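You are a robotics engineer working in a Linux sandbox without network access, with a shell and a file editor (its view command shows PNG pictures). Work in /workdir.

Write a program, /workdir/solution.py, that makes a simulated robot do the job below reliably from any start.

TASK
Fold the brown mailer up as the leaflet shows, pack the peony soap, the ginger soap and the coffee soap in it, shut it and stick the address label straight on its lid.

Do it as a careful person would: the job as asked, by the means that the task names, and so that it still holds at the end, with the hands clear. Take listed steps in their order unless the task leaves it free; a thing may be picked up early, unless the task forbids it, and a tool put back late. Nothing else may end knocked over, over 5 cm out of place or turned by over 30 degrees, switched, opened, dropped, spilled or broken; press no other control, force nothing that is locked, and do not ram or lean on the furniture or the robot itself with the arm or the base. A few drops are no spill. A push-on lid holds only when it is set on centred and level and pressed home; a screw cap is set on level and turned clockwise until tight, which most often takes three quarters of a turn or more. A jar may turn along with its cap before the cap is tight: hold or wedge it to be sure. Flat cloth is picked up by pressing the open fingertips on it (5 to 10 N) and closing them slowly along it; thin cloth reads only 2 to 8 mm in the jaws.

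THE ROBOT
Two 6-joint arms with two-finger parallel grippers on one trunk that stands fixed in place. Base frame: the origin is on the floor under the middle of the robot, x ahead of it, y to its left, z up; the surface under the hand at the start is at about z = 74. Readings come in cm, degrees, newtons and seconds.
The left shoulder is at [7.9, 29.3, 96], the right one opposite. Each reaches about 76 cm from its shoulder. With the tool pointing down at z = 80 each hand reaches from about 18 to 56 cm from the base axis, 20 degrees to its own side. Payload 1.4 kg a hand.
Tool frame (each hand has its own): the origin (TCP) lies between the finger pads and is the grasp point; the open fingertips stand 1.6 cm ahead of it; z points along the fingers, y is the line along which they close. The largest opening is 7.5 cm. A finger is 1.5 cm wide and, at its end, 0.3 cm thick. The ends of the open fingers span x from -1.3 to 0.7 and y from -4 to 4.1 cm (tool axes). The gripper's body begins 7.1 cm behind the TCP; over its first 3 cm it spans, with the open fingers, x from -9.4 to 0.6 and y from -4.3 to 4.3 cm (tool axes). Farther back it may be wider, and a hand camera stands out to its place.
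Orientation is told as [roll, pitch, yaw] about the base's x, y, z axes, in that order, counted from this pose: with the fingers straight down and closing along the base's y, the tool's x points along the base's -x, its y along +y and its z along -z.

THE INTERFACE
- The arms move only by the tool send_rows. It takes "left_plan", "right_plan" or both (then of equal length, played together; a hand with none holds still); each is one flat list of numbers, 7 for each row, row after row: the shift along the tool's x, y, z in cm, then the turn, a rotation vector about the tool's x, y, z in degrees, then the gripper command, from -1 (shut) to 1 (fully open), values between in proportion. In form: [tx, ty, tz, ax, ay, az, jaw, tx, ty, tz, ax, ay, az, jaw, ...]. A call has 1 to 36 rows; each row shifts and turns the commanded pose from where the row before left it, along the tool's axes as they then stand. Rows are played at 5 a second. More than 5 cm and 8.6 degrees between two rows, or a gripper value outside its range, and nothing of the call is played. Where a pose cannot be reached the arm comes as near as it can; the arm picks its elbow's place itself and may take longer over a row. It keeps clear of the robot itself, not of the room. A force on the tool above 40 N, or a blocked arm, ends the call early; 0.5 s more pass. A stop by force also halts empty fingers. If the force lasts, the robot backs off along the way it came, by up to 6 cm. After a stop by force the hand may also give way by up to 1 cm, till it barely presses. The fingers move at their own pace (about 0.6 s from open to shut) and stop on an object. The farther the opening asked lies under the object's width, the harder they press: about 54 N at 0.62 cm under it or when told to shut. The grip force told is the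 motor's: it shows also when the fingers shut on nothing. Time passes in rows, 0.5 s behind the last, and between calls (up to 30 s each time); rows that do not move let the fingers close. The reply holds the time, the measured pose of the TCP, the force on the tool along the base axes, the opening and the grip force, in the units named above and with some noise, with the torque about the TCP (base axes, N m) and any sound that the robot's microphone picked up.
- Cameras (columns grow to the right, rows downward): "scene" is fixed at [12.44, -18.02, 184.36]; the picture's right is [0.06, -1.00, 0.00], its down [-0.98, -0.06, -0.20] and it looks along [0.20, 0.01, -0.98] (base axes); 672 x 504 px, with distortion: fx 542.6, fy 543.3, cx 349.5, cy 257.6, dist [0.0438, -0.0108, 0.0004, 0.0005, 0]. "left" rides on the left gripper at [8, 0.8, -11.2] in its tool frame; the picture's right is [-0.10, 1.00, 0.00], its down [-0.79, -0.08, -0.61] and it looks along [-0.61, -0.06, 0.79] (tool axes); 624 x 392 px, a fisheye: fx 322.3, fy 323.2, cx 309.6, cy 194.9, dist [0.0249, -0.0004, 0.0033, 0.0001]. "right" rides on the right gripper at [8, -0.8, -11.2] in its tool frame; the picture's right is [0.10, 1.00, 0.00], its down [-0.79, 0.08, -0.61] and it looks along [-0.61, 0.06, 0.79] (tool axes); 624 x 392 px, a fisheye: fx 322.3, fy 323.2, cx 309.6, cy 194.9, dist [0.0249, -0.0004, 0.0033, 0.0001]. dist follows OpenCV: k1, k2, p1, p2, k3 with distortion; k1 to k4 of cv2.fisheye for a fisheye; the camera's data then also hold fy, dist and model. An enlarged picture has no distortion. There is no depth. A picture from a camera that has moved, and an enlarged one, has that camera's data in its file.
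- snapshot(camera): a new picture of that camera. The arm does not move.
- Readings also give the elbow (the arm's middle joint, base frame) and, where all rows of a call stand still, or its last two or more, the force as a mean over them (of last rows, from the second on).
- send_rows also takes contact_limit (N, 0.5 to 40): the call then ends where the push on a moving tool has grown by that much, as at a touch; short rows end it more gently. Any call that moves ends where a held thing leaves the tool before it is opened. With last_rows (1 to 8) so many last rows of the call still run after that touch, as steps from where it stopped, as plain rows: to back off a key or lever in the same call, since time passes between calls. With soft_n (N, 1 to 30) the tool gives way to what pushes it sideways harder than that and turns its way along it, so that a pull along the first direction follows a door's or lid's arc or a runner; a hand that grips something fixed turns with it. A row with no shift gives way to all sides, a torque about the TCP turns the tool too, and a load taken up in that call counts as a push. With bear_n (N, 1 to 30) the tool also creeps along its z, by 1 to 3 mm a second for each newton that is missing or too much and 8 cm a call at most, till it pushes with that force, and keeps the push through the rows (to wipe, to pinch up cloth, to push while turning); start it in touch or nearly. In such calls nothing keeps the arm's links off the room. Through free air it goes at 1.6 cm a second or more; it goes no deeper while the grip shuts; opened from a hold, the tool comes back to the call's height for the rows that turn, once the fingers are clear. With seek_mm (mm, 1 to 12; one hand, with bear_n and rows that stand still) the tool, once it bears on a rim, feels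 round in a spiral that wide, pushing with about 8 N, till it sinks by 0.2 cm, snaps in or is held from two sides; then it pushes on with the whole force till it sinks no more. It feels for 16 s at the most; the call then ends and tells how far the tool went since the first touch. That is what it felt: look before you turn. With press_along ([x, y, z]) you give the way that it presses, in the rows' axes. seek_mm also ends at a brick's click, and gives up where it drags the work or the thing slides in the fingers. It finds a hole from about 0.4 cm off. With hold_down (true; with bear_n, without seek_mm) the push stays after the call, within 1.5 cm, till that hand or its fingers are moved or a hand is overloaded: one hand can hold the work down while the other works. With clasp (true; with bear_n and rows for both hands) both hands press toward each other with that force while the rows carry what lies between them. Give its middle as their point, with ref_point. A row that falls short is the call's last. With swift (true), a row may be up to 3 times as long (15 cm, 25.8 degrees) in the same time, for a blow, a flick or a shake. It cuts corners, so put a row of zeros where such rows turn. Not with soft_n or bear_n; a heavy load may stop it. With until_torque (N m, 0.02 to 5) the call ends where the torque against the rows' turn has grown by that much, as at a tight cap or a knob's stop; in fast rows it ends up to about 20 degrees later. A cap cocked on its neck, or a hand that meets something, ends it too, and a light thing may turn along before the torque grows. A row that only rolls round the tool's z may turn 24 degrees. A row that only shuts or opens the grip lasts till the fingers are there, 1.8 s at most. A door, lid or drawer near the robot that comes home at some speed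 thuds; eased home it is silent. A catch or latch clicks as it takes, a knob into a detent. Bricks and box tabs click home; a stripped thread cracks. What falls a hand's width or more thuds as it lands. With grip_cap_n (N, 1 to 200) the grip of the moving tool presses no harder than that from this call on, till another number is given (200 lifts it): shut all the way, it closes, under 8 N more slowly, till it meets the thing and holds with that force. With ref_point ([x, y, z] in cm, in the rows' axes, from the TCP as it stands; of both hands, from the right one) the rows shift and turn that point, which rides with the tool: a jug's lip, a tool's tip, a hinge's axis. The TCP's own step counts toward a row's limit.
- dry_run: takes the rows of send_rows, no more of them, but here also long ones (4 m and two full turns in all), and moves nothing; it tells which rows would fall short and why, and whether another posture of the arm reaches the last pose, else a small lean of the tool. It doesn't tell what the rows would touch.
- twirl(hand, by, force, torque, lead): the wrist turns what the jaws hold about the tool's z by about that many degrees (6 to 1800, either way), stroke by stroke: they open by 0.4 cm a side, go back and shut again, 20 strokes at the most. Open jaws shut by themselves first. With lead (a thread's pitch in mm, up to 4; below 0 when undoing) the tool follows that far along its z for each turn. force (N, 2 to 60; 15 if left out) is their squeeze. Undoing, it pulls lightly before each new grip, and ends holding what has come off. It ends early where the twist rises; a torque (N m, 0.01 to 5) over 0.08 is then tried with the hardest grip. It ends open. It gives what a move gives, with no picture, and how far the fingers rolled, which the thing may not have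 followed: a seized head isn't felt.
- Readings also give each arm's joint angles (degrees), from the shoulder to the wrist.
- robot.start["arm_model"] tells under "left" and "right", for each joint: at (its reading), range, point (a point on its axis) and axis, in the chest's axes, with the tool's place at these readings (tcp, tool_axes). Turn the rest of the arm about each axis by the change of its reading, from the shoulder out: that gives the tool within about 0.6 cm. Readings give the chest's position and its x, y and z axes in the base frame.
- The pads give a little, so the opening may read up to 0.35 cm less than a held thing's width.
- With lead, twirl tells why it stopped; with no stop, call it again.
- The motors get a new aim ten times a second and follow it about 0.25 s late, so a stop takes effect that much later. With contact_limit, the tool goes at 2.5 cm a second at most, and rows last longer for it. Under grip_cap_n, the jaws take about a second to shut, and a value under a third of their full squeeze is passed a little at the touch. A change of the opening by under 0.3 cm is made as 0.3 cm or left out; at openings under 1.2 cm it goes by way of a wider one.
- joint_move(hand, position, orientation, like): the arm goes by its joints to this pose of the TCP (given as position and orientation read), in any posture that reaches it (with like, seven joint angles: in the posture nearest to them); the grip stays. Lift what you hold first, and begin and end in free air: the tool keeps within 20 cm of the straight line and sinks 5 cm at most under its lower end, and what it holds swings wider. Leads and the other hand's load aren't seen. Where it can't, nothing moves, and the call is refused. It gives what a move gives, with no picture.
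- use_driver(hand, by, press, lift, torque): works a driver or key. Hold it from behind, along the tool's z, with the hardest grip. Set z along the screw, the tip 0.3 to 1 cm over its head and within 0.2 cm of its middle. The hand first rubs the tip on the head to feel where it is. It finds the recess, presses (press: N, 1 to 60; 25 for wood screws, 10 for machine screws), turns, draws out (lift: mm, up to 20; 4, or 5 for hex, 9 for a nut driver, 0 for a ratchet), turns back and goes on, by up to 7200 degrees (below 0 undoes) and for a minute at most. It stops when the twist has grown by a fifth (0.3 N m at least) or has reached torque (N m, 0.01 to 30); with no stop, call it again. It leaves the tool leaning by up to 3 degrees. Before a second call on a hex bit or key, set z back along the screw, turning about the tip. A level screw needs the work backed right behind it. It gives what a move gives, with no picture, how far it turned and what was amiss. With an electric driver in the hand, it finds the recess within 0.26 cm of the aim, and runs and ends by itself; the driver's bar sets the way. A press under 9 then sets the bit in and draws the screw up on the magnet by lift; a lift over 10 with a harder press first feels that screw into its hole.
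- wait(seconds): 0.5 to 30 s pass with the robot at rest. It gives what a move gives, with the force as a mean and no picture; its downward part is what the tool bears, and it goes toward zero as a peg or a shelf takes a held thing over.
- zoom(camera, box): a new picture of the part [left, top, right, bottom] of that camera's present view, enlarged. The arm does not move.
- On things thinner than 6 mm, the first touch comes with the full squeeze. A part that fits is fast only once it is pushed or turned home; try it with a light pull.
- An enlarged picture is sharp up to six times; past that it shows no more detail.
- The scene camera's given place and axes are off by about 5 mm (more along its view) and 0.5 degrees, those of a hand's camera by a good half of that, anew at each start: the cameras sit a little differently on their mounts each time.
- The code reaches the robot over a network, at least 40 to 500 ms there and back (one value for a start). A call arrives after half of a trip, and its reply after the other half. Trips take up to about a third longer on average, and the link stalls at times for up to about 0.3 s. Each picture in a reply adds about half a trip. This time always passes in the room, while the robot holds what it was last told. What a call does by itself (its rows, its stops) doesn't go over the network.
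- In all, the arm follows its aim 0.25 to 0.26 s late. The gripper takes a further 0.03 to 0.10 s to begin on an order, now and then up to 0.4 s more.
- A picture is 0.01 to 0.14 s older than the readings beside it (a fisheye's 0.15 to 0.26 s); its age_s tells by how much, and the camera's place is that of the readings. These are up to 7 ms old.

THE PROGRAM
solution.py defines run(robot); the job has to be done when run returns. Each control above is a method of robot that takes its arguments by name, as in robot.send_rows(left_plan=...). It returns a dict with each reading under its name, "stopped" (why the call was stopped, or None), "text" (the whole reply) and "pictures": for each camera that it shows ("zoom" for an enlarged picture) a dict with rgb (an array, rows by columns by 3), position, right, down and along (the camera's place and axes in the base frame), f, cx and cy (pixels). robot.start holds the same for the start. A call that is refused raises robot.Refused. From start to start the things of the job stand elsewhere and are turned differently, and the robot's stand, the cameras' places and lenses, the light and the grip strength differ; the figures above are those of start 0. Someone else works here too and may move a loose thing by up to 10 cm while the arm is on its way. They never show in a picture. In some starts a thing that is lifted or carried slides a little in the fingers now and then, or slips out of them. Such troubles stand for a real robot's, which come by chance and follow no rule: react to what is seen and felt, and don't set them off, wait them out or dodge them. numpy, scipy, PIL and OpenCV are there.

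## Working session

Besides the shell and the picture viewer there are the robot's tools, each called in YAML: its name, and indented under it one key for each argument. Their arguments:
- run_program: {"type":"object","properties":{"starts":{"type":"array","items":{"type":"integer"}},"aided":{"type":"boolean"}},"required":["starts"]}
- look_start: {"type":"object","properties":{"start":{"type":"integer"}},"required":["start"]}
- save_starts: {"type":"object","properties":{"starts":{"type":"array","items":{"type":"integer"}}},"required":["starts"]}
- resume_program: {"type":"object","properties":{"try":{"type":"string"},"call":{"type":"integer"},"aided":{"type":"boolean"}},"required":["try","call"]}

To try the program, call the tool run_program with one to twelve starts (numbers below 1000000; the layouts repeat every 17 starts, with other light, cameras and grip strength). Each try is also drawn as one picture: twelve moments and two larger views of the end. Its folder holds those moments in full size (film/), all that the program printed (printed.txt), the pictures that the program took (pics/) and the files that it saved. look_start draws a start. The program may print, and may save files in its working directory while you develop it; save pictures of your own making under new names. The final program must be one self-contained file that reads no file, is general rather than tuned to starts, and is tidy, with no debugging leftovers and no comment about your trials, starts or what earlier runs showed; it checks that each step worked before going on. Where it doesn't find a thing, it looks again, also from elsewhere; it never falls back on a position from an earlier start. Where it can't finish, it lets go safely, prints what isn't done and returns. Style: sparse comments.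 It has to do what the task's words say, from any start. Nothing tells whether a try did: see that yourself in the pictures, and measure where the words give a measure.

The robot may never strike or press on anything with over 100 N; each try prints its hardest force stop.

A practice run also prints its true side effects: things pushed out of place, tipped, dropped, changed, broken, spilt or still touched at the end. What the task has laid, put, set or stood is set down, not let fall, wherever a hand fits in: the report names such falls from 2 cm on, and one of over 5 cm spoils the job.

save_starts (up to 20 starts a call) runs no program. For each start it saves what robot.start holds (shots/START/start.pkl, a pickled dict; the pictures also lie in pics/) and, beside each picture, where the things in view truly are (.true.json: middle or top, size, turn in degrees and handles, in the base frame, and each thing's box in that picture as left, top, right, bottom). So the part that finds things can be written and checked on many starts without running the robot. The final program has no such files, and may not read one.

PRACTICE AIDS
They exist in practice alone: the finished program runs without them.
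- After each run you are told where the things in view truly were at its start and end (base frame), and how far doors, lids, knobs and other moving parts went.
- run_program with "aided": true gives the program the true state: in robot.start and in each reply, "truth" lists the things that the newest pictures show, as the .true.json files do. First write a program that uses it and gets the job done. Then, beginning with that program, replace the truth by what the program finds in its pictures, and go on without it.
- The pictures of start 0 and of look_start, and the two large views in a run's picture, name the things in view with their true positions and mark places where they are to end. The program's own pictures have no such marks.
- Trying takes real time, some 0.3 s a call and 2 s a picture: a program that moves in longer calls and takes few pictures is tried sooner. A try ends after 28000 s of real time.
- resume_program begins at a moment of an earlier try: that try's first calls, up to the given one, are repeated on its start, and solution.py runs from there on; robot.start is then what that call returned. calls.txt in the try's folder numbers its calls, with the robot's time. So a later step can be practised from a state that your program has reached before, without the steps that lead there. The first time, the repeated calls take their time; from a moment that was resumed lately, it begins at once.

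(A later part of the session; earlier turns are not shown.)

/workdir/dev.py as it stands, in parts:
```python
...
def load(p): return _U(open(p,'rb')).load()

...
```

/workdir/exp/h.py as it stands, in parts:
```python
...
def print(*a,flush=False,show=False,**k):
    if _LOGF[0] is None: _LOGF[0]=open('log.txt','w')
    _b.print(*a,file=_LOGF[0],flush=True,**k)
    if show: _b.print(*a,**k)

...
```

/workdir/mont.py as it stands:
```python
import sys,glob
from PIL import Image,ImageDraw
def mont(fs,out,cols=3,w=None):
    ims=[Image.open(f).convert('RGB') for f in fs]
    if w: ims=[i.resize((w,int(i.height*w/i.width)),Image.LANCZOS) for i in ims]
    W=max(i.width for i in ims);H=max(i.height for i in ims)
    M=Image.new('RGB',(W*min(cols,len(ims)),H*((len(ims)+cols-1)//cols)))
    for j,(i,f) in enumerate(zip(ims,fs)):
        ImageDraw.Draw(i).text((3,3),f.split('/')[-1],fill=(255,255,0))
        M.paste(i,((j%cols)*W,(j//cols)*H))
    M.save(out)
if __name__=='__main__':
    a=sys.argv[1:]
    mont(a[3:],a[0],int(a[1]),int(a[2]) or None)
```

```bash
cd /workdir; sed -n 2200,2740p final_solution.py
```

```text
    job.travel({hand: lifted(start, 0.7 * EY + 5 * EZ)})
    job.move({hand: [lifted(start, 0.7 * EY + 2 * EZ), start]}, speed=8, rest=1)
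    job.arms.settle(hand)
    job.move({hand: [at_side(23.2, low, 45, 12, 0), at_side(19.9, 1.7, 45, 12, 0)]}, speed=6, rest=1)
    arc = []
    for a in sweep(14, 104, 6):
        reach = np.interp(a, (14, 50, 104), (9.2, 8.9, 8.3))
        lean, opening = np.interp(a, (14, 85), (12, 38)), np.interp(a, (35, 75), (0, 4.5))
        arc.append(at_side(HALF_Y + reach * cos(a), 0.14 + reach * sin(a), 45, lean, opening,
                           resistance("side", a - 8, 0) / 10 * vec(-sin(a), cos(a))))
    job.move({hand: arc}, speed=8, rest=1)
    job.move({hand: [at_side(6.9, 8.0, 35, 39, 4.9, (-2, -3)), at_side(6.2, 6.1, 15, 41, 5.0, (-2, -4)),
                     at_side(6.7, 4.3, 5, 44, 4.4, (-2, -3))]}, speed=5, rest=1)
    job.arms.sounds = ""
    job.move({hand: [at_side(8.0, 3.2, 0, 46, 3.0, (-2, -3)), astride_side(2.6, 1.5, 1), astride_side(2.0, 1.3, 5)]}, speed=5)


def feel_side(job, hand):
    """Pinches a side wall and sets the estimate of the box by the hand, which has yielded to it."""
    job.move({hand: [astride_side(1.7, 0, 5)] * 4})
    grasp = lifted(astride_side(1.7, 0), 0.15 * EY).mirrored(SIDE[hand]).T
    job.track.place = on_table(*spot_of(job.arms[hand].at @ inv(grasp)))


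def press_top(job, hand, press, out=0.3, spread=0.0):
    """Sets the inner wall's tabs over their slots, without pinching, presses on the top of the side and lets it slip on."""
    def pressing(opening, force):
        step = astride_side(1.7, opening, force).placed(pose(out * EY))
        step.load += Step(step.T, force=spread * EY).load
        return step

    job.move({hand: [astride_side(1.7, 1.4, 6)] * 2 + [pressing(0.98, x) for x in (6, 6, *sweep(6, press, 5))]}, rest=2)
    job.move({hand: [astride_side(1.7, 1.35, x) for x in (press, press, *sweep(press, 8, 12))]})


def lock_side(job, hand):
    """Works the top of a side down, gently at first, till its tabs click, and seats it."""
    gentle = [(14, 0.3), (14, 0), (14, 0, 4), (16, 0.3, 3), (16, 0, 5)]
    for manner in gentle + [(24, 0.3), (30, 0.1), (32, 0.45), (18, 0.1, 4), (32, 0)]:
        press_top(job, hand, *manner)
        if job.arms.sounds.count("click") >= 2:
            press_top(job, hand, 24)
            job.locked.append(hand)
            job.track.expect({name: 90 for name in BOX if name.startswith(hand)}, 0.3)
            job.track.expect({"front": 89.5, "back": 89.5}, 1)
            break
    job.move({hand: astride_side(1.7, 1.35, 3)}, rest=1)


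def side_keys(hand):
    return [(hand, step) for step in (at_side(25.8, 8, 45, 12, 0), at_side(25.8, 2, 45, 12, 0), at_side(25.1, 1.2, 45, 12, 0),
                                      at_side(8.8, 8.2, 45, 38, 4.5), at_side(6.2, 6.1, 15, 41, 5), astride_side(1.7, 1.3),
                                      astride_side(9.5, 3.5), lifted(astride_side(7, 1.3), -6 * EX))]


def close_side(job, hand):
    """Rolls and locks a side while the other hand holds the box; where the tabs don't take, it begins again."""
    for _ in range(3):
        roll_side(job, hand)
        feel_side(job, hand)
        lock_side(job, hand)
        let_go(job, [hand])
        if hand in job.locked:
            return
        job.travel({hand: lifted(OVERSEE, vec(2, 4, 1), 0)})
        job.track.may_have_moved(0.5, 2)
        job.look(hand, shapes=[{hand + " outer": outer, hand + " top": top, hand + " inner": inner}
                               for outer in (0, 20, 35, 50, 65) for top in (0, 20, 40) for inner in (25, 65)])


class FirstSide(Task):
    """Raises the back wall and locks the left side over the ears."""

    trouble, overhang = "the left side did not lock", 2.0
    ways = [[("right", 1 / 3, lean), ("left", 2 / 3, 3), ("right", 1, 3)] for lean in (3, 9)]
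    ways += [[("left", 0.55, first), ("right", 1, second)] for first in (-12, -5) for second in (0, 6)]

    def keys(self, way):
        return side_keys("left") + [(stage[0], step) for stage in stages_of(way, 0) for step in (
            lifted(on_back_ear(stage, stage[1], 3.5), 5 * EZ), on_back_ear(stage, stage[1]), on_back_ear(stage, stage[2]))]

    def done(self, job):
        return "left" in job.locked

    def attempt(self, job, way):
        stand_back(job)
        angle = raise_back(job, stages_of(way, job.angles["back"]), False)
        for _ in range(2):
            if angle < 80:
                angle = raise_back(job, stages_of([("left", 0.5, 3), ("right", 1, 3)], angle), True)
        if angle >= 80:
            close_side(job, "left")
        let_go(job, ["right"], by=vec(-4, 0, 7))
        if not self.done(job):
            raise Failed(self.trouble)
        oversee(job)


class SecondSide(Task):
    """Locks the right side, while the left hand holds the box by its finished wall."""

    trouble, tries = "the right side did not lock", 2
    shape = {name: angle for name, angle in BOX.items() if name not in ("right outer", "right top", "right inner")}

    def keys(self, way):
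        return side_keys("right") + [("left", astride_side(z, 3)) for z in (1.7, 9.5)]

    def done(self, job):
        return "right" in job.locked

    def attempt(self, job, way):
        job.travel({"right": OVERSEE})
        if take_wall(job, "left"):
            job.move({"left": Step(job.at("left"), 0, -12 * EZ, (0.4, 0, -4))}, rest=2)
            job.track.may_have_moved(0.4, 1.5)
            job.look("right")
            close_side(job, "right")
            job.move({"left": [Step(job.at("left"), 0), astride_side(2.6, 1.4), astride_side(2.0, 1.4, 3)]}, speed=5)
            press_top(job, "left", 26)
            job.move({"left": astride_side(1.7, 1.35, 3)}, rest=1)
        let_go(job, ["left"])
        oversee(job)


UPRIGHT = {"back": 90}
SHUT = {**BOX, "lid": 90, "tuck": 90, "left wing": 90, "right wing": 90}
LID_VIEW = touch((1, 15, 18), tilted(-85, 31, -88), OPEN)


def on_wing(angle, opening, torque=0.0, force=0.0):
    """The step that has a wing of the upright lid between the fingers."""
    crease = apply(fold(UPRIGHT)["lid"], (18.4, WING_Y, CARD / 2))
    T = turn_about(crease, EZ, angle) @ touch(crease + 2.2 * EY + 0.5 * EZ, tilted(-90, 55, -90)).T
    return Step(T, opening, force * EX, apply(inv(T), crease), torque * EZ)


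def astride_wing(angle, rest, away=0.0, camera_up=False):
    """The step with one finger behind the lid and the tip of the other on a wing's outer face."""
    wing = fold({**UPRIGHT, "left wing": angle})["left wing"]
    tip = apply(wing, (19.8 - 0.8 * camera_up, WING_Y + 3.4, -0.1 - away))
    opening = HALF_X + CARD / 2 + np.interp(angle, (118, 150), (1.4, -0.1)) - tip[0] - 0.12
    push = wing[:3, 2] * (0, 1, 0) * resistance("wing", angle, rest) / 3.6
    return touch(tip, tilted(90, 54, -90) if camera_up else tilted(-90, 62, -90), max(0.0, opening), 1 if camera_up else -1, push)


TURNING = touch((1, 19, 16), tilted(0, 52, -90), 4)


def holding(job, hand, force=(0, 0, 0)):
    """The step in which a hand stays shut where it is and exerts a force."""
    return Step(job.step(hand).T, 0, force)


def fold_wing(job, hand, camera_up):
    """Turns a wing in by a pinch, then squeezes it flat on the lid, which the other hand holds."""
    job.move({hand: [backed(on_wing(0, 3.5), 5), on_wing(0, 3.5)]}, speed=10, rest=1)
    job.arms.settle(hand)
    job.arms.grip({hand: 0})
    rest = set_by(122)
    turn = [(a, resistance("wing", a, 0)) for a in sweep(0, 132, 7)]
    turn += [(a, resistance("wing", a, rest)) for a in sweep(122, rest, 8)]
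    job.move({hand: [on_wing(a, 0, torque, torque / 19.5) for a, torque in turn],
              OTHER[hand]: [holding(job, OTHER[hand], (-torque / 19.5, 0, -8)) for _, torque in turn]})
    free, start = on_wing(rest, 3.0), astride_wing(rest, rest, 0.8, camera_up)
    job.move({hand: [free, free, backed(free, 6)]}, speed=12)
    job.move({hand: [TURNING] * camera_up + [lifted(start, 3 * EY + 3 * EZ)]}, rest=1)
    job.move({hand: start}, speed=10, rest=1)
    job.arms.settle(hand)
    arc = [astride_wing(a, rest, 0, camera_up) for a in sweep(rest, 178, 7)]
    job.move({hand: arc, OTHER[hand]: [holding(job, OTHER[hand], step.load[:3] - 8 * EZ) for step in arc]}, rest=2)


def fold_wings(job):
    """Bends both wings right over, so that they stay square to the lid. The right hand goes on holding the lid, clear of the tuck flap."""
    job.travel(both(backed(on_wing(0, 3.5), 6)), height=15)
    across = lifted(astride_wing(178, 178), 1.8 * EY, 3.5)
    job.move({"right": across}, speed=10, rest=1)
    job.arms.settle("right")
    job.arms.grip({"right": 0})
    fold_wing(job, "left", False)
    job.move({"left": holding(job, "left"), "right": [holding(job, "right"), across]})
    fold_wing(job, "right", True)
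    job.move({"right": holding(job, "right", -8 * EZ), "left": off_wing(False)}, speed=12)
    job.track.expect({"left wing": 102, "right wing": 172}, 2)


def off_wing(camera_up):
    clear = astride_wing(88, 92, 1.0, camera_up)
    path = [astride_wing(a, 92, 0, camera_up) for a in sweep(170, 90, 10)] + [clear, lifted(clear, 3 * EY + 2 * EZ)]
    return path + [TURNING] * camera_up + [touch((3, 14, 19), tilted(-90, 48, -90), 5)]


def on_tuck(angle, opening, rest=None):
    """The step that has the tuck flap of the upright lid between the fingers."""
    crease = apply(fold(UPRIGHT)["lid"], (TUCK_X, 0.5, CARD / 2))
    T = turn_about(crease, -EY, angle) @ touch(crease + 1.8 * EZ, tilted(-90, 42, -90)).T
    if rest is None:
        return Step(T, opening)
    torque = resistance("tuck", angle, rest)
    return Step(T, opening, (0, 0, -4), apply(inv(T), crease), -torque * EY)


def start_tuck(job, hand):
    """Bends the tuck flap forward by a pinch, as far as the wrist goes."""
    turns = [a for a in sweep(0, 80, 2) if job.margin(hand, on_tuck(a, 0)) > 15]
    start = on_tuck(0, 5)
    job.travel({hand: lifted(start, 12 * EY + EZ)}, height=18)
    job.move({hand: start}, speed=12, rest=1)
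    job.arms.settle(hand)
    job.arms.grip({hand: 0})
    job.move({hand: [on_tuck(a, 0, 0) for a in (0, *sweep(0, turns[-1], 6))]}, rest=1)
    rest = set_by(turns[-1] - 4)
    free = on_tuck(rest, 3.5)
    job.move({hand: [on_tuck(a, 0, rest) for a in sweep(turns[-1], rest, 8)] + [free, free, backed(free, 7.5)]}, speed=12)
    job.track.expect({"tuck": rest, "lid": 0}, 5)


def astride_corner(lid, tuck, lean, slack=0.0, away=0.0, force=(0, 0, 0)):
    """The step with one fingertip on the tuck flap and the other behind the lid, either side of their crease."""
    frames = fold({**UPRIGHT, "lid": lid, "tuck": tuck})
    tip = apply(frames["tuck"], (TUCK_X + 3.6, 1, -0.1 - away))
    opening = apply(inv(frames["lid"]), tip)[2] / cos(lid - lean) - 0.12 + slack
    return touch(tip, rot(EY, -lean) @ tilted(-90, 40, -90), opening, -1, force)


def on_lid(lid, lean, opening, press):
    tip = apply(fold({**UPRIGHT, "lid": lid})["lid"], (TUCK_X - 3.3, 1, 0))
    return touch(tip, rot(EY, -lean) @ tilted(-90, 40, -90), opening, 1, -press * EZ)


def behind_box(push=0.0):
    return touch((HALF_X + 0.5, 1.5, 4.5), rot(EZ, -10) @ rot(EY, 14) @ tilted(-90, 50, -90), 5, -1, -push * EX)


def take_corner(job, hand):
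    """Squeezes the tuck flap in, with the other finger behind the lid. Returns whether it is bent far enough."""
    job.move({hand: lifted(astride_corner(0, 40, 5, 2.5, 1.4), 3 * EZ + 6 * EY, OPEN)}, speed=12, rest=2)
    job.glance(hand, moved=(0.8, 2.5), shapes=[{"tuck": a} for a in np.arange(10, 80, 3)])
    rest, lid, bent = job.angles["tuck"], job.angles["lid"], 116
    start = astride_corner(lid, rest, 5, 2.5, 1.4)
    job.move({hand: [lifted(start, 2 * EZ + 2 * EY), start]}, speed=10, rest=1)
    job.arms.settle(hand)
    for part in np.array_split(sweep(rest, bent, 5), 3):
        arc = [astride_corner(lid + t / 30, t, np.interp(t, (rest, 100), (5, -12)), np.interp(t, (95, bent), (2, 0)),
                              force=vec(-cos(min(t, 90)), 0, -sin(t)) * resistance("tuck", t, rest) / 4.2) for t in part]
        job.move({hand: arc, OTHER[hand]: [holding(job, OTHER[hand], (-step.load[0], 0, -4)) for step in arc]}, rest=1)
    job.glance(hand, shapes=[{"tuck": a} for a in np.arange(40, 135, 3)])
    return job.angles["tuck"] > 100


def lower_lid(job, hand):
    """Brings the tuck flap down inside the front wall, with the other hand behind the box, and presses the lid home."""
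    def lowered(a):
        radial, ahead = vec(-sin(a + 18), 0, cos(a + 18)), vec(-cos(a + 18), 0, -sin(a + 18))
        force = np.interp(a, (4, 15), (1, 2.3)) * ahead - np.interp(a, (22, 50), (7, 6)) * radial
        return astride_corner(a, 116, max(-12, a - 34), np.interp(a, (15, 30), (0, -0.3)), force=force)

    other = OTHER[hand]
    job.move({other: off_wing(True)}, speed=14)
    job.move({hand: [lowered(a) for a in sweep(6, 28, 4)]})
    job.move({other: [touch((8.5, 15, 14), tilted(-90, 50, -90), 5, -1), lifted(behind_box(), vec(2, 6, 2)), lifted(behind_box(), EX), behind_box()]}, speed=15, rest=1)
    for part in (sweep(28, 44, 4), sweep(48, 56, 4), sweep(60, 66, 4)):
        arc = [lowered(a) for a in part]
        job.move({hand: arc, other: [behind_box(max(0, step.load[0] - 1)) for step in arc]})
    job.move({hand: [on_lid(70, 25, 5.4, 4), on_lid(72, 15, 6.8, 5)], other: [behind_box(), lifted(behind_box(), 1.5 * EX)]}, rest=1)
    job.move({other: lifted(behind_box(), vec(1, 10, 10))}, speed=15)
    press_home(job, hand, 76)


def press_home(job, hand, start, press=20):
    job.move({hand: [on_lid(a, 12, 7.2, 7) for a in sweep(start, 90, 4)] + [on_lid(92, 12, 7.2, press)]}, speed=8, rest=2)
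    job.move({hand: [on_lid(90, 12, 7.2, 3), lifted(on_lid(90, 12, 7.2, 0), 7 * EZ)]}, speed=10)


def sight_lid(job):
    """Measures how far down the lid is."""
    job.travel(both(LID_VIEW), height=13)
    job.track.expect({"lid": 91, "tuck": 88, "left wing": 102, "right wing": 102}, 1)
    job.track.may_have_moved(1.5, 4)
    tucked = [{"lid": a, "tuck": np.interp(a, (TUCKED, 91), (106, 88))} for a in np.arange(91, TUCKED, -3)]
    job.look(*HANDS, shapes=tucked + [{"lid": a, "tuck": tuck} for a in np.arange(0, TUCKED, 4) for tuck in (30, 45, 60)])


class TuckIn(Task):
    """Folds the wings and the tuck flap and brings the lid down."""

    shape, trouble, tries, apart = BOX, "the lid is not tucked in", 3, 0

    def keys(self, way):
        wings = [backed(on_wing(0, 3.5), 6), on_wing(0, 0), on_wing(125, 0), astride_wing(178, 60)]
        right = [behind_box(), astride_wing(60, 60, 0.8, True), astride_wing(178, 60, 0, True)]
        tuck = [on_tuck(0, 0), on_tuck(80, 0), astride_corner(0, 39, 5), astride_corner(4, 116, -12), astride_corner(66, 116, 32)]
        return [(h, step) for h in HANDS for step in wings] + [("left", step) for step in tuck] + [("right", step) for step in right]

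    def done(self, job):
        return job.angles["lid"] > TUCKED

    def attempt(self, job, way):
        if not oversee(job):
            return
        self.tries = 0
        fold_wings(job)
        start_tuck(job, "left")
        if not any(take_corner(job, "left") for _ in range(3)):
            raise Failed("the tuck flap would not bend")
        lower_lid(job, "left")
        sight_lid(job)


class PressLid(Task):
    """Presses home a lid that has stuck on its way down."""

    shape, trouble, ways = SHUT, "the lid is not shut", HANDS

    def keys(self, hand):
        return [(hand, step) for step in (lifted(on_lid(70, 12, 7.2, 0), 2 * EZ), lifted(on_lid(92, 12, 7.2, 0), -2 * EX))]

    def done(self, job):
        return bool(job.angles["lid"] > 86)

    def attempt(self, job, hand):
        job.travel({hand: lifted(on_lid(job.angles["lid"], 12, 7.2, 0), 2 * EZ), OTHER[hand]: LID_VIEW})
        press_home(job, hand, job.angles["lid"], 26 - 2 * self.tries)
        sight_lid(job)


ON_LID = pose((0, -1, 6.9))
PINCH = vec(-1.9, 2.3, 0)
LABEL_GRASPS = [("left", yaw) for yaw in range(2, 43, 5)] + [("right", yaw) for yaw in (32, 38, 45)]


def on_label(grasp, back=0.0, opening=0.0, up=0.0, aside=0.0):
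    """The step that has a near corner of the label between the fingers, in the label's frame."""
    hand, yaw = grasp
    R = rot(EZ, yaw) @ tilted(0, 66, -90)
    return touch(PINCH + (0.3 * aside, aside, up) - back * unit(R[:, 2] * (1, 1, 0)), R, opening).mirrored(SIDE[hand])


def off_label(grasp):
    return on_label(grasp, 5, 3.8, 10, 2)


def on_stuck_label(hand, x, y, opening, force=0.0):
    """The step that presses on the label; y counts toward the hand's own side."""
    return touch((x, y, 0), tilted(-90, 20, -90), opening, force=-force * EZ).mirrored(SIDE[hand])


def label_grasp(job):
    """The grasp that reaches the feeder best; the left hand is preferred, as its side of the feeder is free."""
    def merit(grasp):
        steps = [off_label(grasp), on_label(grasp, 6, 3.8, 4), on_label(grasp), on_label(grasp, 1, 0, 9)]
        reach = job.reach(grasp[0], [step.placed(job.label) for step in steps])
        return min(reach, EASY if grasp[0] == "left" else 1) - 0.03 * abs(grasp[1] - 32)

    return max(LABEL_GRASPS, key=merit)


def search_label(job):
    """Looks for the label on its feeder, from one place after another."""
    job.rest("left")
    for step in SURVEY:
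        job.arms.move({"right": step.mirrored(-1)}, rest=3)
        label, fit = sight_label(job.picture("right"), LABEL_SPOTS)
        if fit > 0.33:
            job.label, job.room.feeder = label, feeder_block(label)
            return
    raise Failed("the label is neither on its feeder nor on the lid")


def light_on(view, label):
    return np.nanmedian(view.values(view.light, apply(label, spots((-2.2, 0.8, 1), (-3.5, 3.5, 1), (0, 0, 1)))))


def take_label(job, grasp):
    """Peels the label off its feeder. Returns False where it is to be tried anew."""
    hand = grasp[0]
    job.arms.move({OTHER[hand]: touch((34, -52, 100), tilted(20, 30, 0), OPEN) if hand == "left" else REST})
    job.arms.move({hand: [off_label(grasp), on_label(grasp, 6, 3.8, 4)]}, job.label, rest=3)
    for back, up, spread in ((3.5, 1.4, vec(2, 2, 0.5, 1.5, 1.5, 8)), (3, -0.2, vec(1, 1, 0.5, 1.5, 1.5, 3))):
        view = job.picture(hand)
        T, share = fit_label(view, job.label, spread)
        if share < 0.6:
            job.arms.move({hand: off_label(grasp)}, job.label)
            search_label(job)
            return False
        job.label = T
        job.arms.move({hand: on_label(grasp, back, 3.8, up)}, job.label, speed=7, rest=2)
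        job.arms.settle(hand)
    job.arms.move({hand: on_label(grasp, 0, 3.8, -0.2)}, job.label, speed=6, rest=1)
    job.arms.grip({hand: 0})
    job.arms.move({hand: [on_label(grasp, back, 0, up) for back, up in ((0, 1), (0.3, 2.5), (1, 5))]}, job.label, speed=4)
    job.arms.move({hand: on_label(grasp, 1, 0, 9)}, job.label, speed=8, rest=2)
    darker = light_on(view, job.label) - light_on(job.picture(hand), job.label)
    return not darker < 0.5


def view_lid(job, hand):
    job.arms.move({hand: lifted(on_stuck_label(hand, 1, 9, OPEN), 9 * EZ)}, job.place @ ON_LID, rest=2)
    job.track.may_have_moved(0.3, 1)
    job.look(hand)
    return job.views[0]


def turn_in_fingers(job, grasp, view):
    """How far the drooping label has turned in the fingers."""
    hand, yaw = grasp
    flat = job.arms[hand].at @ inv(on_label(grasp).T)
    guesses = [Step(turn_about(PINCH, rot(EZ, yaw) @ EX, 31) @ turn_about(PINCH, EZ, turn)) for turn in (0, -14, 14, -28, 28)]
    fits = [fit_label(view, flat @ guess.mirrored(SIDE[hand]).T, vec(1, 1, 1, 5, 5, 8)) for guess in guesses]
    label, share = max(fits, key=lambda fit: fit[1])
    R = (inv(flat) @ label)[:3, :3]
    turn = atan2(R[1, 0] - R[0, 1], R[0, 0] + R[1, 1])
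    return turn if share > 0.55 else 0.0


def stick_label(job, grasp):
    """Lays the label on the lid, far end first, and holds it down while the finger under it comes out."""
    hand, other = grasp[0], OTHER[grasp[0]]
    job.arms.move({hand: on_label(grasp, -1, 0, 9)}, job.place @ ON_LID, speed=15)
    turn = turn_in_fingers(job, grasp, view_lid(job, other))
    lid = job.place @ ON_LID
    frame = lid @ turn_about(np.zeros(3), EZ, -turn)
    arc = [on_label(grasp, -0.8 * (8.3 - np.sqrt(8.3 ** 2 - min(up, 4.3) ** 2)), 0, up) for up in (5.5, 4, 2.5, 1.5, 0.7)]
    job.arms.move({hand: arc[0]}, frame, speed=8, rest=1)
    job.arms.settle(hand)
    job.arms.move({hand: arc}, frame, speed=3, rest=2)
    press = on_stuck_label(other, 0.3, 2.5, 3.2, 6)
    job.arms.move({other: [lifted(press, 3 * EZ), lifted(press, 0.7 * EZ)]}, lid, speed=8, rest=1)
    job.arms.move({other: [lifted(press, 0), press]}, lid, rest=2)
    job.arms.move({hand: [on_label(grasp, back, 1.4, 1.3) for back in (0, 0, 0, 4)]}, frame, speed=3, rest=1)
    job.arms.move({hand: [on_label(grasp, 7, 1.4, 6), on_label(grasp, 8, OPEN, 12, 8)]}, frame, speed=14)
    dabs = [lifted(press, EZ)]
    for y in (3.4, 0.8, -1.4, -3.4):
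        dab = on_stuck_label(other, 0, y, 3.8, 6)
        dabs += [lifted(dab, 1.3 * EZ), lifted(dab, 0), dab, dab, lifted(dab, 0), lifted(dab, 1.3 * EZ)]
    job.arms.move({other: dabs + [lifted(dabs[-1], 4 * EZ)]}, lid, speed=6)


class Label(Task):
    shape, trouble = SHUT, "the label is not on the lid"

    def keys(self, grasp):
        hand, other = grasp[0], OTHER[grasp[0]]
        keys = [(hand, on_label(grasp, 0, 0, up)) for up in (1.5, 9)] + [(other, on_stuck_label(other, 0, y, 3.8)) for y in (-3.4, 3.4)]
        return [(h, step.placed(ON_LID).mirrored(SIDE[h])) for h, step in keys] + list(both(beside_box(2)).items())

    def way(self, job, spot):
        return label_grasp(job)

    def ease(self, job, where):
        grasp = label_grasp(job)
        self.ways = [grasp]
        steps = on_label(grasp, 0, 3), on_label(grasp, 3, 3, 1.4)
        hand = np.vstack([apply(job.label @ step.T, hand_points(grasp[0], 3)) for step in steps])
        seen_from_box = np.array([apply(inv(T), hand) for T in on_table(*where.T)])
        return np.minimum(super().ease(job, where), 8 * WALLS.distance(seen_from_box).min(axis=1) + 2)

    def done(self, job):
        return job.labelled

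    def attempt(self, job, grasp):
        if take_label(job, grasp):
            stick_label(job, grasp)
            label, share = fit_label(view_lid(job, OTHER[grasp[0]]), job.place @ ON_LID, vec(2, 2, 0.1, 0.5, 0.5, 8))
            job.labelled = share > 0.4
            if job.labelled and abs(heading(inv(job.place) @ label)) > 5:
                print("The label is not straight.")


def all_tasks():
    tasks = [pry_front()] + [pry(side) for side in HANDS for pry in (pry_back_ear, pry_side)] + [stand_front()]
    tasks += [TurnInFrontEar(side) for side in HANDS] + [stand_back_ear(side) for side in HANDS]
    return tasks + [FirstSide(), SecondSide()] + [Pack(kind) for kind in SOAPS] + [CloseRow(), TuckIn(), PressLid(), Label()]


def free_hands(job):
    """Sets down a soap that is held, lets go of everything and lifts the hands clear."""
    arms = job.arms
    for hand in HANDS:
        arms.anchor(hand)
    if arms["left"].step.opening == 0 and holds_soap(job):
        T = arms["left"].at
        arms.move({"left": shifted(T, (TABLE + 1.5 - T[2, 3]) * EZ)}, speed=5, contact_limit=10)
    loose = {h: Step(arms[h].at, min(OPEN, arms[h].width + 2)) for h in HANDS}
    arms.move({h: [step] * 3 + [lifted(step, EZ * max(2, TABLE + 16 - step.T[2, 3]))] for h, step in loose.items()},
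              speed=8, grip_cap_n=200)
    arms.move({h: Step(shifted(arms[h].goal, SIDE[h] * 6 * EY), OPEN) for h in HANDS})


def search_mailer(job):
    """Looks for the mailer from high up, from one place after another."""
    views = []
    for step in SURVEY[1:]:
        job.arms.move({h: lifted(step, 6 * EZ).mirrored(SIDE[h]) for h in HANDS}, rest=3)
        views += [job.picture(h) for h in HANDS]
        spot, score = find_mailer(views, job.angles)
        if score > 0.4 and abs(wrap(spot[2] - heading(job.place))) < 60:
            job.track.place = on_table(*spot)
            job.track.may_have_moved(1.5, 4)
            job.track.fit(views)
            return
    raise Failed("the mailer was not found")


def work(job, tasks):
    """Tries the first task that isn't done, till none is left."""
    while todo := [task for task in tasks if not task.done(job)]:
        task = todo[0]
        if task.tries == 0:
            raise Failed(task.trouble)
        task.tries -= 1
        try:
            make_room(job, todo)
            if not job.calibrated:
                calibrate(job)
            way = task.way(job, spot_of(job.place))
            task.tried += (way,)
            task.attempt(job, way)
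        except (Lost, job.robot.Refused):
            free_hands(job)
            search_mailer(job)


def report(job):
    undone = ["folding the mailer"] * (len(job.locked) < 2) + [f"packing the {kind} soap" for kind in SOAPS if kind not in job.packed]
    undone += ["shutting the lid"] * (not PressLid().done(job)) + ["sticking the label on"] * (not job.labelled)
    print(f"Not done: {', '.join(undone)}." if undone else "The mailer is folded, packed, shut and labelled.")


def run(robot):
    job = Job(robot)
    try:
        survey(job)
        work(job, all_tasks())
        job.rest(*HANDS)
    except (Failed, robot.Refused) as trouble:
        print(f"Stopped: {trouble}.")
        with contextlib.suppress(robot.Refused):
            free_hands(job)
    report(job)
```

```bash
cd /workdir; ls runs/097_start29; sed -n 436,456p runs/097_start29/calls.txt | cut -c1-260; cat v.sh; tail -30 runs/097_start29/log.txt | cut -c1-250
```

```text
calls.txt
ck_100.npy
ck_100.pkl
ck_108.npy
ck_108.pkl
ck_117.npy
ck_117.pkl
ck_125.npy
ck_125.pkl
ck_142.npy
ck_142.pkl
ck_154.npy
ck_154.pkl
ck_167.npy
ck_167.pkl
ck_182.npy
ck_182.pkl
ck_19.npy
ck_19.pkl
ck_196.npy
ck_196.pkl
ck_245.npy
ck_245.pkl
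ck_292.npy
ck_292.pkl
ck_317.npy
ck_317.pkl
ck_332.npy
ck_332.pkl
ck_347.npy
ck_347.pkl
ck_365.npy
ck_365.pkl
ck_376.npy
ck_376.pkl
ck_409.npy
ck_409.pkl
ck_419.npy
ck_419.pkl
ck_436.npy
ck_436.pkl
ck_453.npy
ck_453.pkl
ck_465.npy
ck_465.pkl
ck_61.npy
ck_61.pkl
ck_72.npy
ck_72.pkl
film
film.png
log.pkl
log.txt
look_052.pkl
look_055.pkl
look_058.pkl
look_061.pkl
look_064.pkl
look_072.pkl
look_075.pkl
look_081.pkl
look_084.pkl
look_090.pkl
look_093.pkl
look_100.pkl
look_102.pkl
look_108.pkl
look_111.pkl
look_117.pkl
look_119.pkl
look_125.pkl
look_129.pkl
look_142.pkl
look_154.pkl
look_167.pkl
look_170.pkl
look_182.pkl
look_185.pkl
look_196.pkl
look_214.pkl
look_245.pkl
look_254.pkl
look_259.pkl
look_292.pkl
look_301.pkl
look_303.pkl
look_310.pkl
look_317.pkl
look_318.pkl
look_325.pkl
look_332.pkl
look_333.pkl
look_341.pkl
look_344.pkl
look_349.pkl
look_358.pkl
look_365.pkl
look_367.pkl
look_379.pkl
look_411.pkl
look_419.pkl
look_436.pkl
look_453.pkl
look_465.pkl
pics
printed.txt
solution.py
436 914.5 s snapshot
437 924.7 s send_rows
438 928.9 s send_rows
439 928.9 s snapshot
440 930.6 s send_rows
441 931.6 s send_rows
442 931.6 s snapshot
443 933.1 s send_rows
444 934.5 s send_rows
445 935.3 s joint_move
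446 936.3 s send_rows
447 937.6 s send_rows
448 940.0 s send_rows
449 941.5 s send_rows
450 941.6 s snapshot
451 944.6 s send_rows
452 947.8 s send_rows
453 947.9 s snapshot
454 950.1 s send_rows
455 951.1 s send_rows
456 952.1 s send_rows
#!/bin/bash
# v.sh RUN START [from-pattern] [lines] : compact log
f=/workdir/runs/$1_start$2/log.txt
if [ -n "$3" ]; then n=$(grep -n -m1 -- "$3" $f | cut -d: -f1); else n=1; fi
tail -n +$n $f | grep -v "^seek\|^plan  *M\|^plan *$" | head -${4:-400} | sed 's/\. / /g; s/\.\]/]/g; s/-0 /0 /g; s/-0\]/0]/g; s/\[ /[/g; s/; the commanded pose is now the measured one//' | cut -c1-${W:-230}
stop r[9.6 1.3 4. ] e[0.7 0.2 0.2][ 1. -1. 0.] x[ 0. -1. -0.] w5.0 M[ 1.8 -0.4] -1 L30 rw103 
low44 l[-3. 1.5 12.1] e[0.5 0.5 0.2][ 1. -1. 1.] x[ 4. -4. -8.] w3.9 g4 r[6.6 1.5 4.3] e[ 0.2 0. -0.2][ 0. -0. 0.] x[-4. -0. -0.] w5.0 M[ 1.5 -0.3] -1 F90 L45 
low56 l[-3.9 1.5 10. ] e[0.5 0.5 0.2][ 1. -1. 1.] x[ 5. -3. -5.] w3.9 g5 r[6.6 1.5 4.2] e[ 0.2 -0. -0.3][-0. -0. 0.] x[-5. -0. -1.] w5.0 M[ 1.5 -0.3] -1 L57 
low66 l[-4.3 1.6 7.9] e[ 0.4 0.6 -0.1][ 2. -1. 1.] x[ 6. -3. -5.] w3.9 g4 r[6.6 1.4 4.2] e[ 0.2 -0.1 -0.3][-0. -0. 0.] x[-6. -0. -1.] w5.0 M[ 1.5 -0.3] -1 L68 
opened l[-0.3 1.2 10.3] e[1.5 0.2 0.7][ 0. -3. 3.] x[ 1. -5. -11.] w6.8 M[ 0.6 -0.3] -1 F88 L61 T104 
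  !! 430 |left hand out of reach, approached as far as the arm can: row 7 (row 7: the arm would meet the robot's body; short by 1.3 cm and 3.0 degrees)
pressed l[-1.8 2.3 7.1] e[ 0.7 -0. 0.6][-0. -1. 1.] x[-1. -1. -1.] w7.2 M[-0.2 0.3] -1 F89 L91 T88 
  look436 0.38 [33.8 -2.6  4.3] [1.5 0.8 3.7] 
  look436 0.38 [33.8 -2.6  4.3] [1.5 0.8 3.7] 
  look436 0.70 [33.8 -2.   8.3] [ 1.5  0.2 -0.3] 
seek 1.33 1.33 M[ 1.6 -0. ] -0  
== call 436 t914 ok
plan M[ 1.6 -0. ] -0  
* the label is not on the lid way 0 ease 11 at [33.75 -2. 8.26] M[ 1.6 -0. ] -0  
label ('left', 2) [-0.74 -0.11 -0.32 -0.33 1.12 -0.44] 0.92 M[ 1.6 -0. ] -0  
label ('left', 2) [-0.1 0.06 -0.1 0.29 0.15 0.36] 1.00 M[ 1.6 -0. ] -0  
  !! 444 |stopped in row 4 (left hand): the force on the tool passed its limit at 40 N (the readings are from after the stop); the commanded pose is now the measured one
pinched l[ -5.8 -35.3 7.9] e[-0.4 -0.5 1.6][-2. 0. -1.] x[ 1. -5. -3.] w0.0 g51 M[ 1.6 -0. ] -0  
darker 2.00 M[ 1.6 -0. ] -0  
  look453 0.26 [34.5 -1.8  8.5] [ 0.8  0.  -0.5] L88/91
  look453 0.45 [34.6 -1.1 10.5] [ 0.7 -0.7 -2.5] L88/91
  look453 0.51 [33.9 -2.1  8.3] [ 1.4  0.3 -0.3] L88/91
seek 0.45 0.45 M[1.4 0.1] -0  
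in fingers 6.6 0.61 {'name': 'address label', 'centre': [36.8, -4.5, 87.8], 'size': [9.0, 6.0, 0.0], 'yaw': -76.0, 'tilt': 32, 'foot_top_z': [85.4, 90.1]} M[1.4 0.1] -0  
== call 453 t948 held
  look465 0.72 [34.  -1.9  8.1] [ 1.4  0.2 -0.1] L88/91
seek 0.85 0.85 M[ 1.4 -0. ] -0  
stuck [ 1.23 -1.86 -1.06] 1.00 M[ 1.4 -0. ] -0  
== call 465 t976 ok
ALL DONE
```

```bash
cd /workdir; cat dev.py | head -150; cat exp/all.py; cat exp/h.py | head -80
```

```text
# development helpers (not part of the final program)
import pickle, time as _time, json as _json, os as _os
np.set_printoptions(precision=2, suppress=True, linewidth=200)
LONG={'left front ear':'left front ear','right front ear':'right front ear','left back ear':'left back ear','right back ear':'right back ear','left outer wall':'left outer','right outer wall':'right outer','left wall top':'left top','right wall top':'right top','left inner wall':'left inner','right inner wall':'right inner','front wall':'front','back wall':'back','lid':'lid','tuck flap':'tuck','left lid wing':'left wing','right lid wing':'right wing'}
def short(n): return ''.join(w[0] for w in n.split()) if ' ' in n else n[0].upper()
def truth_of(reply): return {t['name']:t for t in reply.get('truth',[]) or []}
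def true_angles(reply): return {LONG[n[13:]]:t['now'] for n,t in truth_of(reply).items() if n[13:] in LONG and 'now' in t}
def true_box(reply):
    t=truth_of(reply).get('brown mailer')
    if not t: return None
    B=on_table(*t['centre'][:2],t['yaw']+90)
    ax=[np.cross(t2['axis'],EZ) if n[13:]=='front wall' else None for n,t2 in truth_of(reply).items() if n[13:]=='front wall']
    return B
def fmt_angles(a): return ' '.join(f'{short(k)}{v:.0f}' for k,v in sorted(a.items()) if abs(v)>=.5)
def notes_of(r): return ' '.join('|'+l[:170] for l in r.get('text','').split('\n') if l.strip() and not l.startswith(('time','left_','right_','chest','left joints','right joints','stops so far')))
def overlay(view,path=None,arms=None):
    im=np.ascontiguousarray(view.camera.rgb.copy())
    if view.hidden is not None:
        cs,_=cv2.findContours(view.hidden,cv2.RETR_LIST,cv2.CHAIN_APPROX_NONE);cv2.drawContours(im,cs,-1,(255,0,255),1)
    im=cv2.resize(im,None,fx=2,fy=2,interpolation=cv2.INTER_CUBIC)
    for uv,n,d,w in zip(*getattr(view,'last',[])):
        c=(0,255,0) if w>.2 and abs(d)<1.5 else (255,0,0)
        cv2.circle(im,tuple(np.int32((uv*2+.5)*8)),12,c,-1,cv2.LINE_AA,3)
    if path: cv2.imwrite(path,im[...,::-1])
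    return im
class _P(pickle.Pickler):
    def persistent_id(s,o): return o.__name__ if isinstance(o,type) and globals().get(o.__name__) is o and o.__name__!='Rotation' else None
class _U(pickle.Unpickler):
    def persistent_load(s,n): return globals()[n]
def dump(o,p):
    with open(p,'wb') as f: _P(f).dump(o)
def load(p): return _U(open(p,'rb')).load()

def exerted(self, point=(0.3, 0, 1.6)):
    """The force at a point of the hand that best explains how far the joints are held back."""
    J = self.jacobian(self.q)
    J = J[:3] + np.cross(J[3:].T, self.read[:3, :3] @ point).T
    behind = self.kin.solve(self.aim)[0] - self.q - self.BIAS - 0.7 * self.LAG * self.way
    return np.linalg.lstsq((J / self.STIFFNESS / self.LAG).T, behind / self.LAG, rcond=None)[0]

Arm.exerted=exerted
import traceback
def run(robot):
    job,tasks,resumed=begin(robot)
    try:
        if not resumed:
            survey(job)
            print('found',spot_of(job.place),{k:v.round(1) for k,v in job.soaps.items()},spot_of(job.label),job.room.front,job.room.left)
            ckpt(job,tasks,'survey')
        work(job,tasks)
        job.rest(*HANDS)
        print('ALL DONE',show=True)
    except Exception:
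        print(traceback.format_exc());print(traceback.format_exc().strip().split('\n')[-1],show=True)
    pickle.dump(LOG,open('log.pkl','wb'))

import builtins as _b
_LOGF=[None]
def print(*a,flush=False,show=False,**k):
    if _LOGF[0] is None: _LOGF[0]=open('log.txt','w')
    _b.print(*a,file=_LOGF[0],flush=True,**k)
    if show: _b.print(*a,**k)

class Counted:
    def __init__(s,r,n=0): s.r=r;s.n=n;s.start=r.start;s.Refused=r.Refused;s.truth=r.start.get('truth');s.known={}
    def __getattr__(s,k):
        def f(**kw):
            s.n+=1;rep=getattr(s.r,k)(**kw)
            if 'truth' in rep: s.truth=rep['truth']
            return rep
        return f
def tru(J): return {'truth':J.robot.truth}
def ckpt(J,tasks,task):
    r=J.robot;J.robot=J.arms.robot=None;J.arms.reply={k:v for k,v in J.arms.reply.items() if k!='pictures'};J.ncalls=r.n
    views=J.__dict__.pop('views',None)
    dump((J.__dict__,[(t.tries,t.mapped) for t in tasks]),f'ck_{r.n}.pkl');J.robot=J.arms.robot=r;J.views=views
    np.save(f'ck_{r.n}.npy',key_of(J.arms.reply))
    print(f'== call {r.n} t{J.arms.reply["time"]:.0f}',task if isinstance(task,str) else ('ok' if task.done(J) else 'NOT DONE'),flush=True)
def key_of(r): return np.r_[r['time']/30,r['left_joint angles'],r['right_joint angles']]
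def begin(robot):
    import glob
    tasks=all_tasks()
    if robot.start['time']<1: return Job(Counted(robot)),tasks,False
    name=min(sorted(glob.glob('/workdir/runs/*/ck_*.npy'))[::-1],key=lambda f:norm(np.load(f)-key_of(robot.start)).round(1))
    print('resumed from',name,norm(np.load(name)-key_of(robot.start)),show=True)
    J=Job.__new__(Job);d,tt=load(name[:-3]+'pkl');J.__dict__.update(d)
    J.robot=J.arms.robot=Counted(robot,J.ncalls)
    return J,tasks,name.split('runs/')[1][:-4]
def S(J,tag,hands=HANDS,finger=0):
    out=[tag]
    for h in hands:
        A=J.arms[h];s=SIDE[h];T=J.at(h);G=Step(inv(J.place)@A.goal).mirrored(s).T
        tip=vec(.3,finger*(A.width/2+.12),1.6);tg=vec(.3,finger*(A.step.opening/2+.12),1.6)
        out.append(f"{h[0]}{apply(T,tip).round(1)} e{(apply(T,tg)-apply(G,tg)).round(1)}{twist_between(G,T)[3:].round()} x{(J.place[:3,:3].T@A.exerted(tip*(1,s,1))*(1,s,1)).round()} w{A.width:.1f}"+(f" g{J.arms.reply[h+'_gripper_force']:.0f}" if J.arms.reply.get(h+'_gripper_force',0)>2 else ''))
    t=truth_of(tru(J)).get('brown mailer')
    if t:
        D=inv(J.place)@on_table(*t['centre'][:2],t['yaw']+90)
        out.append(f"M{D[:2,3].round(1)} {heading(D):.0f}"+(f" tilt{t['tilt']} z{t['centre'][2]}" if t['tilt'] or t['centre'][2]>74.25 else ''))
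    print(re.sub(r'\s+',' ',' '.join(out)),fmt_angles({k:v for k,v in true_angles(tru(J)).items() if abs(v-SHOWN.get(k,0))>1.5}),notes_of(J.arms.reply),flush=True)
    SHOWN.update({k:v for k,v in true_angles(tru(J)).items() if abs(v-SHOWN.get(k,0))>1.5})
SHOWN={}
_look=Job.look
RAW={}
_view=View.__init__
def grab(s,source,picture,arms): RAW[source]=picture;_view(s,source,picture,arms)
View.__init__=grab
_fit=Tracker.fit
def logged_fit(T,views,shapes=()):
    r=T.arms.robot;T.arms.robot=None;T.arms.reply={k:v for k,v in T.arms.reply.items() if k!='pictures'}
    if len(views)<3 and not _os.path.exists(f'look_{r.n:03d}.pkl'): dump(dict(track=T,raw={v.source:RAW[v.source] for v in views},truth=r.truth,shapes=shapes),f'look_{r.n:03d}.pkl')
    T.arms.robot=r
    found=_fit(T,views,shapes);ta=true_angles({'truth':r.truth});B=true_box({'truth':r.truth})
    print(f'  look{r.n}','%.2f'%found,spot_of(T.place).round(1),'' if B is None else (spot_of(B)-spot_of(T.place)).round(1),' '.join(f'{short(k)}{T.angles[k]:.0f}/{v:.0f}' for k,v in ta.items() if abs(v-T.angles[k])>2.5),flush=True)
    return found
Tracker.fit=logged_fit
def cheat(J,sigma=1.5):
    J.track.expect(true_angles(tru(J)),sigma)
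_corr=Arm.correct
VERB=[0]
def corr(s):
    if VERB[0]: print('   settle',s.name[0],'%.2f'%s.miss(),s.kin.solve(s.reading_for(s.goal,0.))[0]-(s.q-s.PLAY*s.push()),s.way)
    _corr(s)
Arm.correct=corr
LOG=[]
_note=Arms.note
def note(s,reply):
    _note(s,reply)
    LOG.append({h:dict(aim=s[h].aim,read=s[h].read,goal=s[h].goal,way=s[h].way,f=reply[h+'_wrist_force'],t=reply[h+'_torque'],q=reply[h+'_joint angles'],w=s[h].width) for h in HANDS})
    LOG[-1]['text']=notes_of(reply)
    if reply.get('stopped') or 'as far as' in reply['text']: print('  !!',s.robot.n,notes_of(reply),flush=True)
Arms.note=note
def allang(J,tag,srcs=('scene','left','right')):
    a={}
    for s in srcs:
        J.robot.snapshot(camera=s);a.update(true_angles(tru(J)))
```

```bash
cd /workdir; ls runs/097_start29/pics | tail -12; cat runs/097_start29/printed.txt | cut -c1-400; python3 - <<'E'
import pickle,numpy as np
np.set_printoptions(precision=2,suppress=True,linewidth=200)
L=pickle.load(open('runs/097_start29/log.pkl','rb'))
for i,l in enumerate(L):
    if '40 N' in l['text']:
        for m in L[i-5:i+6]:
            print(m['left']['read'][:3,3],m['left']['aim'][:3,3],m['left']['goal'][:3,3],m['left']['f'],m['left']['q'],m['left']['w'],m['text'][:80])
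            print('   R',m['right']['read'][:3,3])
E
```

```text
484_right.json
484_right.png
488_left.json
488_left.png
491_left.json
491_left.png
499_left.json
499_left.png
502_right.json
502_right.png
515_right.json
515_right.png
ALL DONE
[34.79 13.27 94.15] [35.15 13.1  94.18] [33.98 13.51 93.53] [-6.5, 1.6, -1.5] [23.5, -0.5, 0.0, 115.8, 41.9, 65.6, -48.7] 7.51 
   R [ 33.23 -53.09 101.36]
[ 32.11 -31.55  88.17] [ 31.95 -32.21  88.25] [ 32.12 -30.86  86.11] [-2.5, 6.7, 2.2] [62.9, 55.0, 0.0, 83.6, -28.2, 88.7, 87.7] 3.81 
   R [ 33.26 -53.27 101.4 ]
[ 32.22 -33.91  85.62] [ 31.74 -34.31  84.57] [ 32.49 -33.19  83.24] [-4.7, 10.3, 2.7] [63.5, 63.0, 0.0, 74.4, -27.2, 87.9, 88.7] 3.81 
   R [ 33.27 -53.29 101.41]
[ 32.22 -34.08  85.99] [ 31.8  -34.51  84.93] [ 32.49 -33.19  83.24] [-4.5, 10.2, 2.9] [63.6, 63.1, 0.0, 73.9, -27.1, 87.9, 88.8] 3.81 
   R [ 33.27 -53.3  101.42]
[ 32.44 -34.56  84.35] [ 32.33 -35.09  83.94] [ 32.52 -33.63  81.57] [-4.0, 9.6, 3.5] [63.8, 66.2, 0.0, 71.2, -27.2, 88.8, 89.1] 3.81 
   R [ 33.28 -53.31 101.43]
[ 33.15 -36.66  83.93] [ 33.31 -37.35  82.78] [ 33.76 -36.36  81.54] [4.1, -7.9, -2.7] [64.0, 72.0, 0.0, 59.3, -20.7, 88.4, 89.2] 3.81 |stopped in row 4 (left hand): the force on the tool passed its limit at 40 N (t
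   R [ 33.31 -53.29 101.43]
[ 33.11 -36.5   83.68] [ 33.15 -36.66  83.93] [ 33.07 -35.75  80.95] [-1.7, 4.0, 0.8] [63.9, 72.0, 0.0, 60.1, -21.4, 88.4, 89.2] 3.81 
   R [ 33.31 -53.28 101.43]
[ 33.11 -36.51  83.68] [ 33.15 -36.66  83.93] [ 33.07 -35.75  80.95] [-2.5, 5.3, 0.9] [63.9, 72.0, 0.0, 60.0, -21.3, 88.4, 89.2] 3.81 
   R [ 33.19 -52.99 101.36]
[ 32.88 -37.09  85.45] [ 33.2  -36.76  84.28] [ 33.07 -35.75  80.95] [-2.8, 5.4, 1.1] [64.0, 71.4, 0.0, 59.2, -22.1, 87.0, 89.3] 0.0 
   R [ 33.18 -52.98 101.37]
[ 33.74 -36.34  90.15] [ 34.1  -35.81  91.32] [ 33.47 -35.45  86.75] [5.2, -12.6, -3.6] [63.5, 64.2, 0.0, 61.3, -16.2, 88.7, 88.7] 0.0 
   R [ 33.18 -52.97 101.38]
[ 34.03 -36.05  94.29] [ 34.2  -36.04  96.86] [ 33.56 -35.46  90.75] [-0.1, 1.6, -3.4] [63.2, 59.7, 0.0, 60.0, -10.3, 88.6, 88.6] 0.0 
   R [ 33.19 -52.96 101.38]
```

```bash
cd /workdir; ls runs/097_start29/pics/*.png | tail -9; ls runs/097_start29/film; python3 mont.py /tmp/m.png 2 624 runs/097_start29/pics/488_left.png runs/097_start29/pics/491_left.png runs/097_start29/pics/499_left.png runs/097_start29/pics/502_right.png
```

```text
runs/097_start29/pics/459_left.png
runs/097_start29/pics/467_left.png
runs/097_start29/pics/483_left.png
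runs/097_start29/pics/484_right.png
runs/097_start29/pics/488_left.png
runs/097_start29/pics/491_left.png
runs/097_start29/pics/499_left.png
runs/097_start29/pics/502_right.png
runs/097_start29/pics/515_right.png
00_0s.png
01_49s.png
02_92s.png
03_127s.png
04_182s.png
05_228s.png
06_323s.png
07_406s.png
08_564s.png
09_701s.png
10_925s.png
11_980s.png
```

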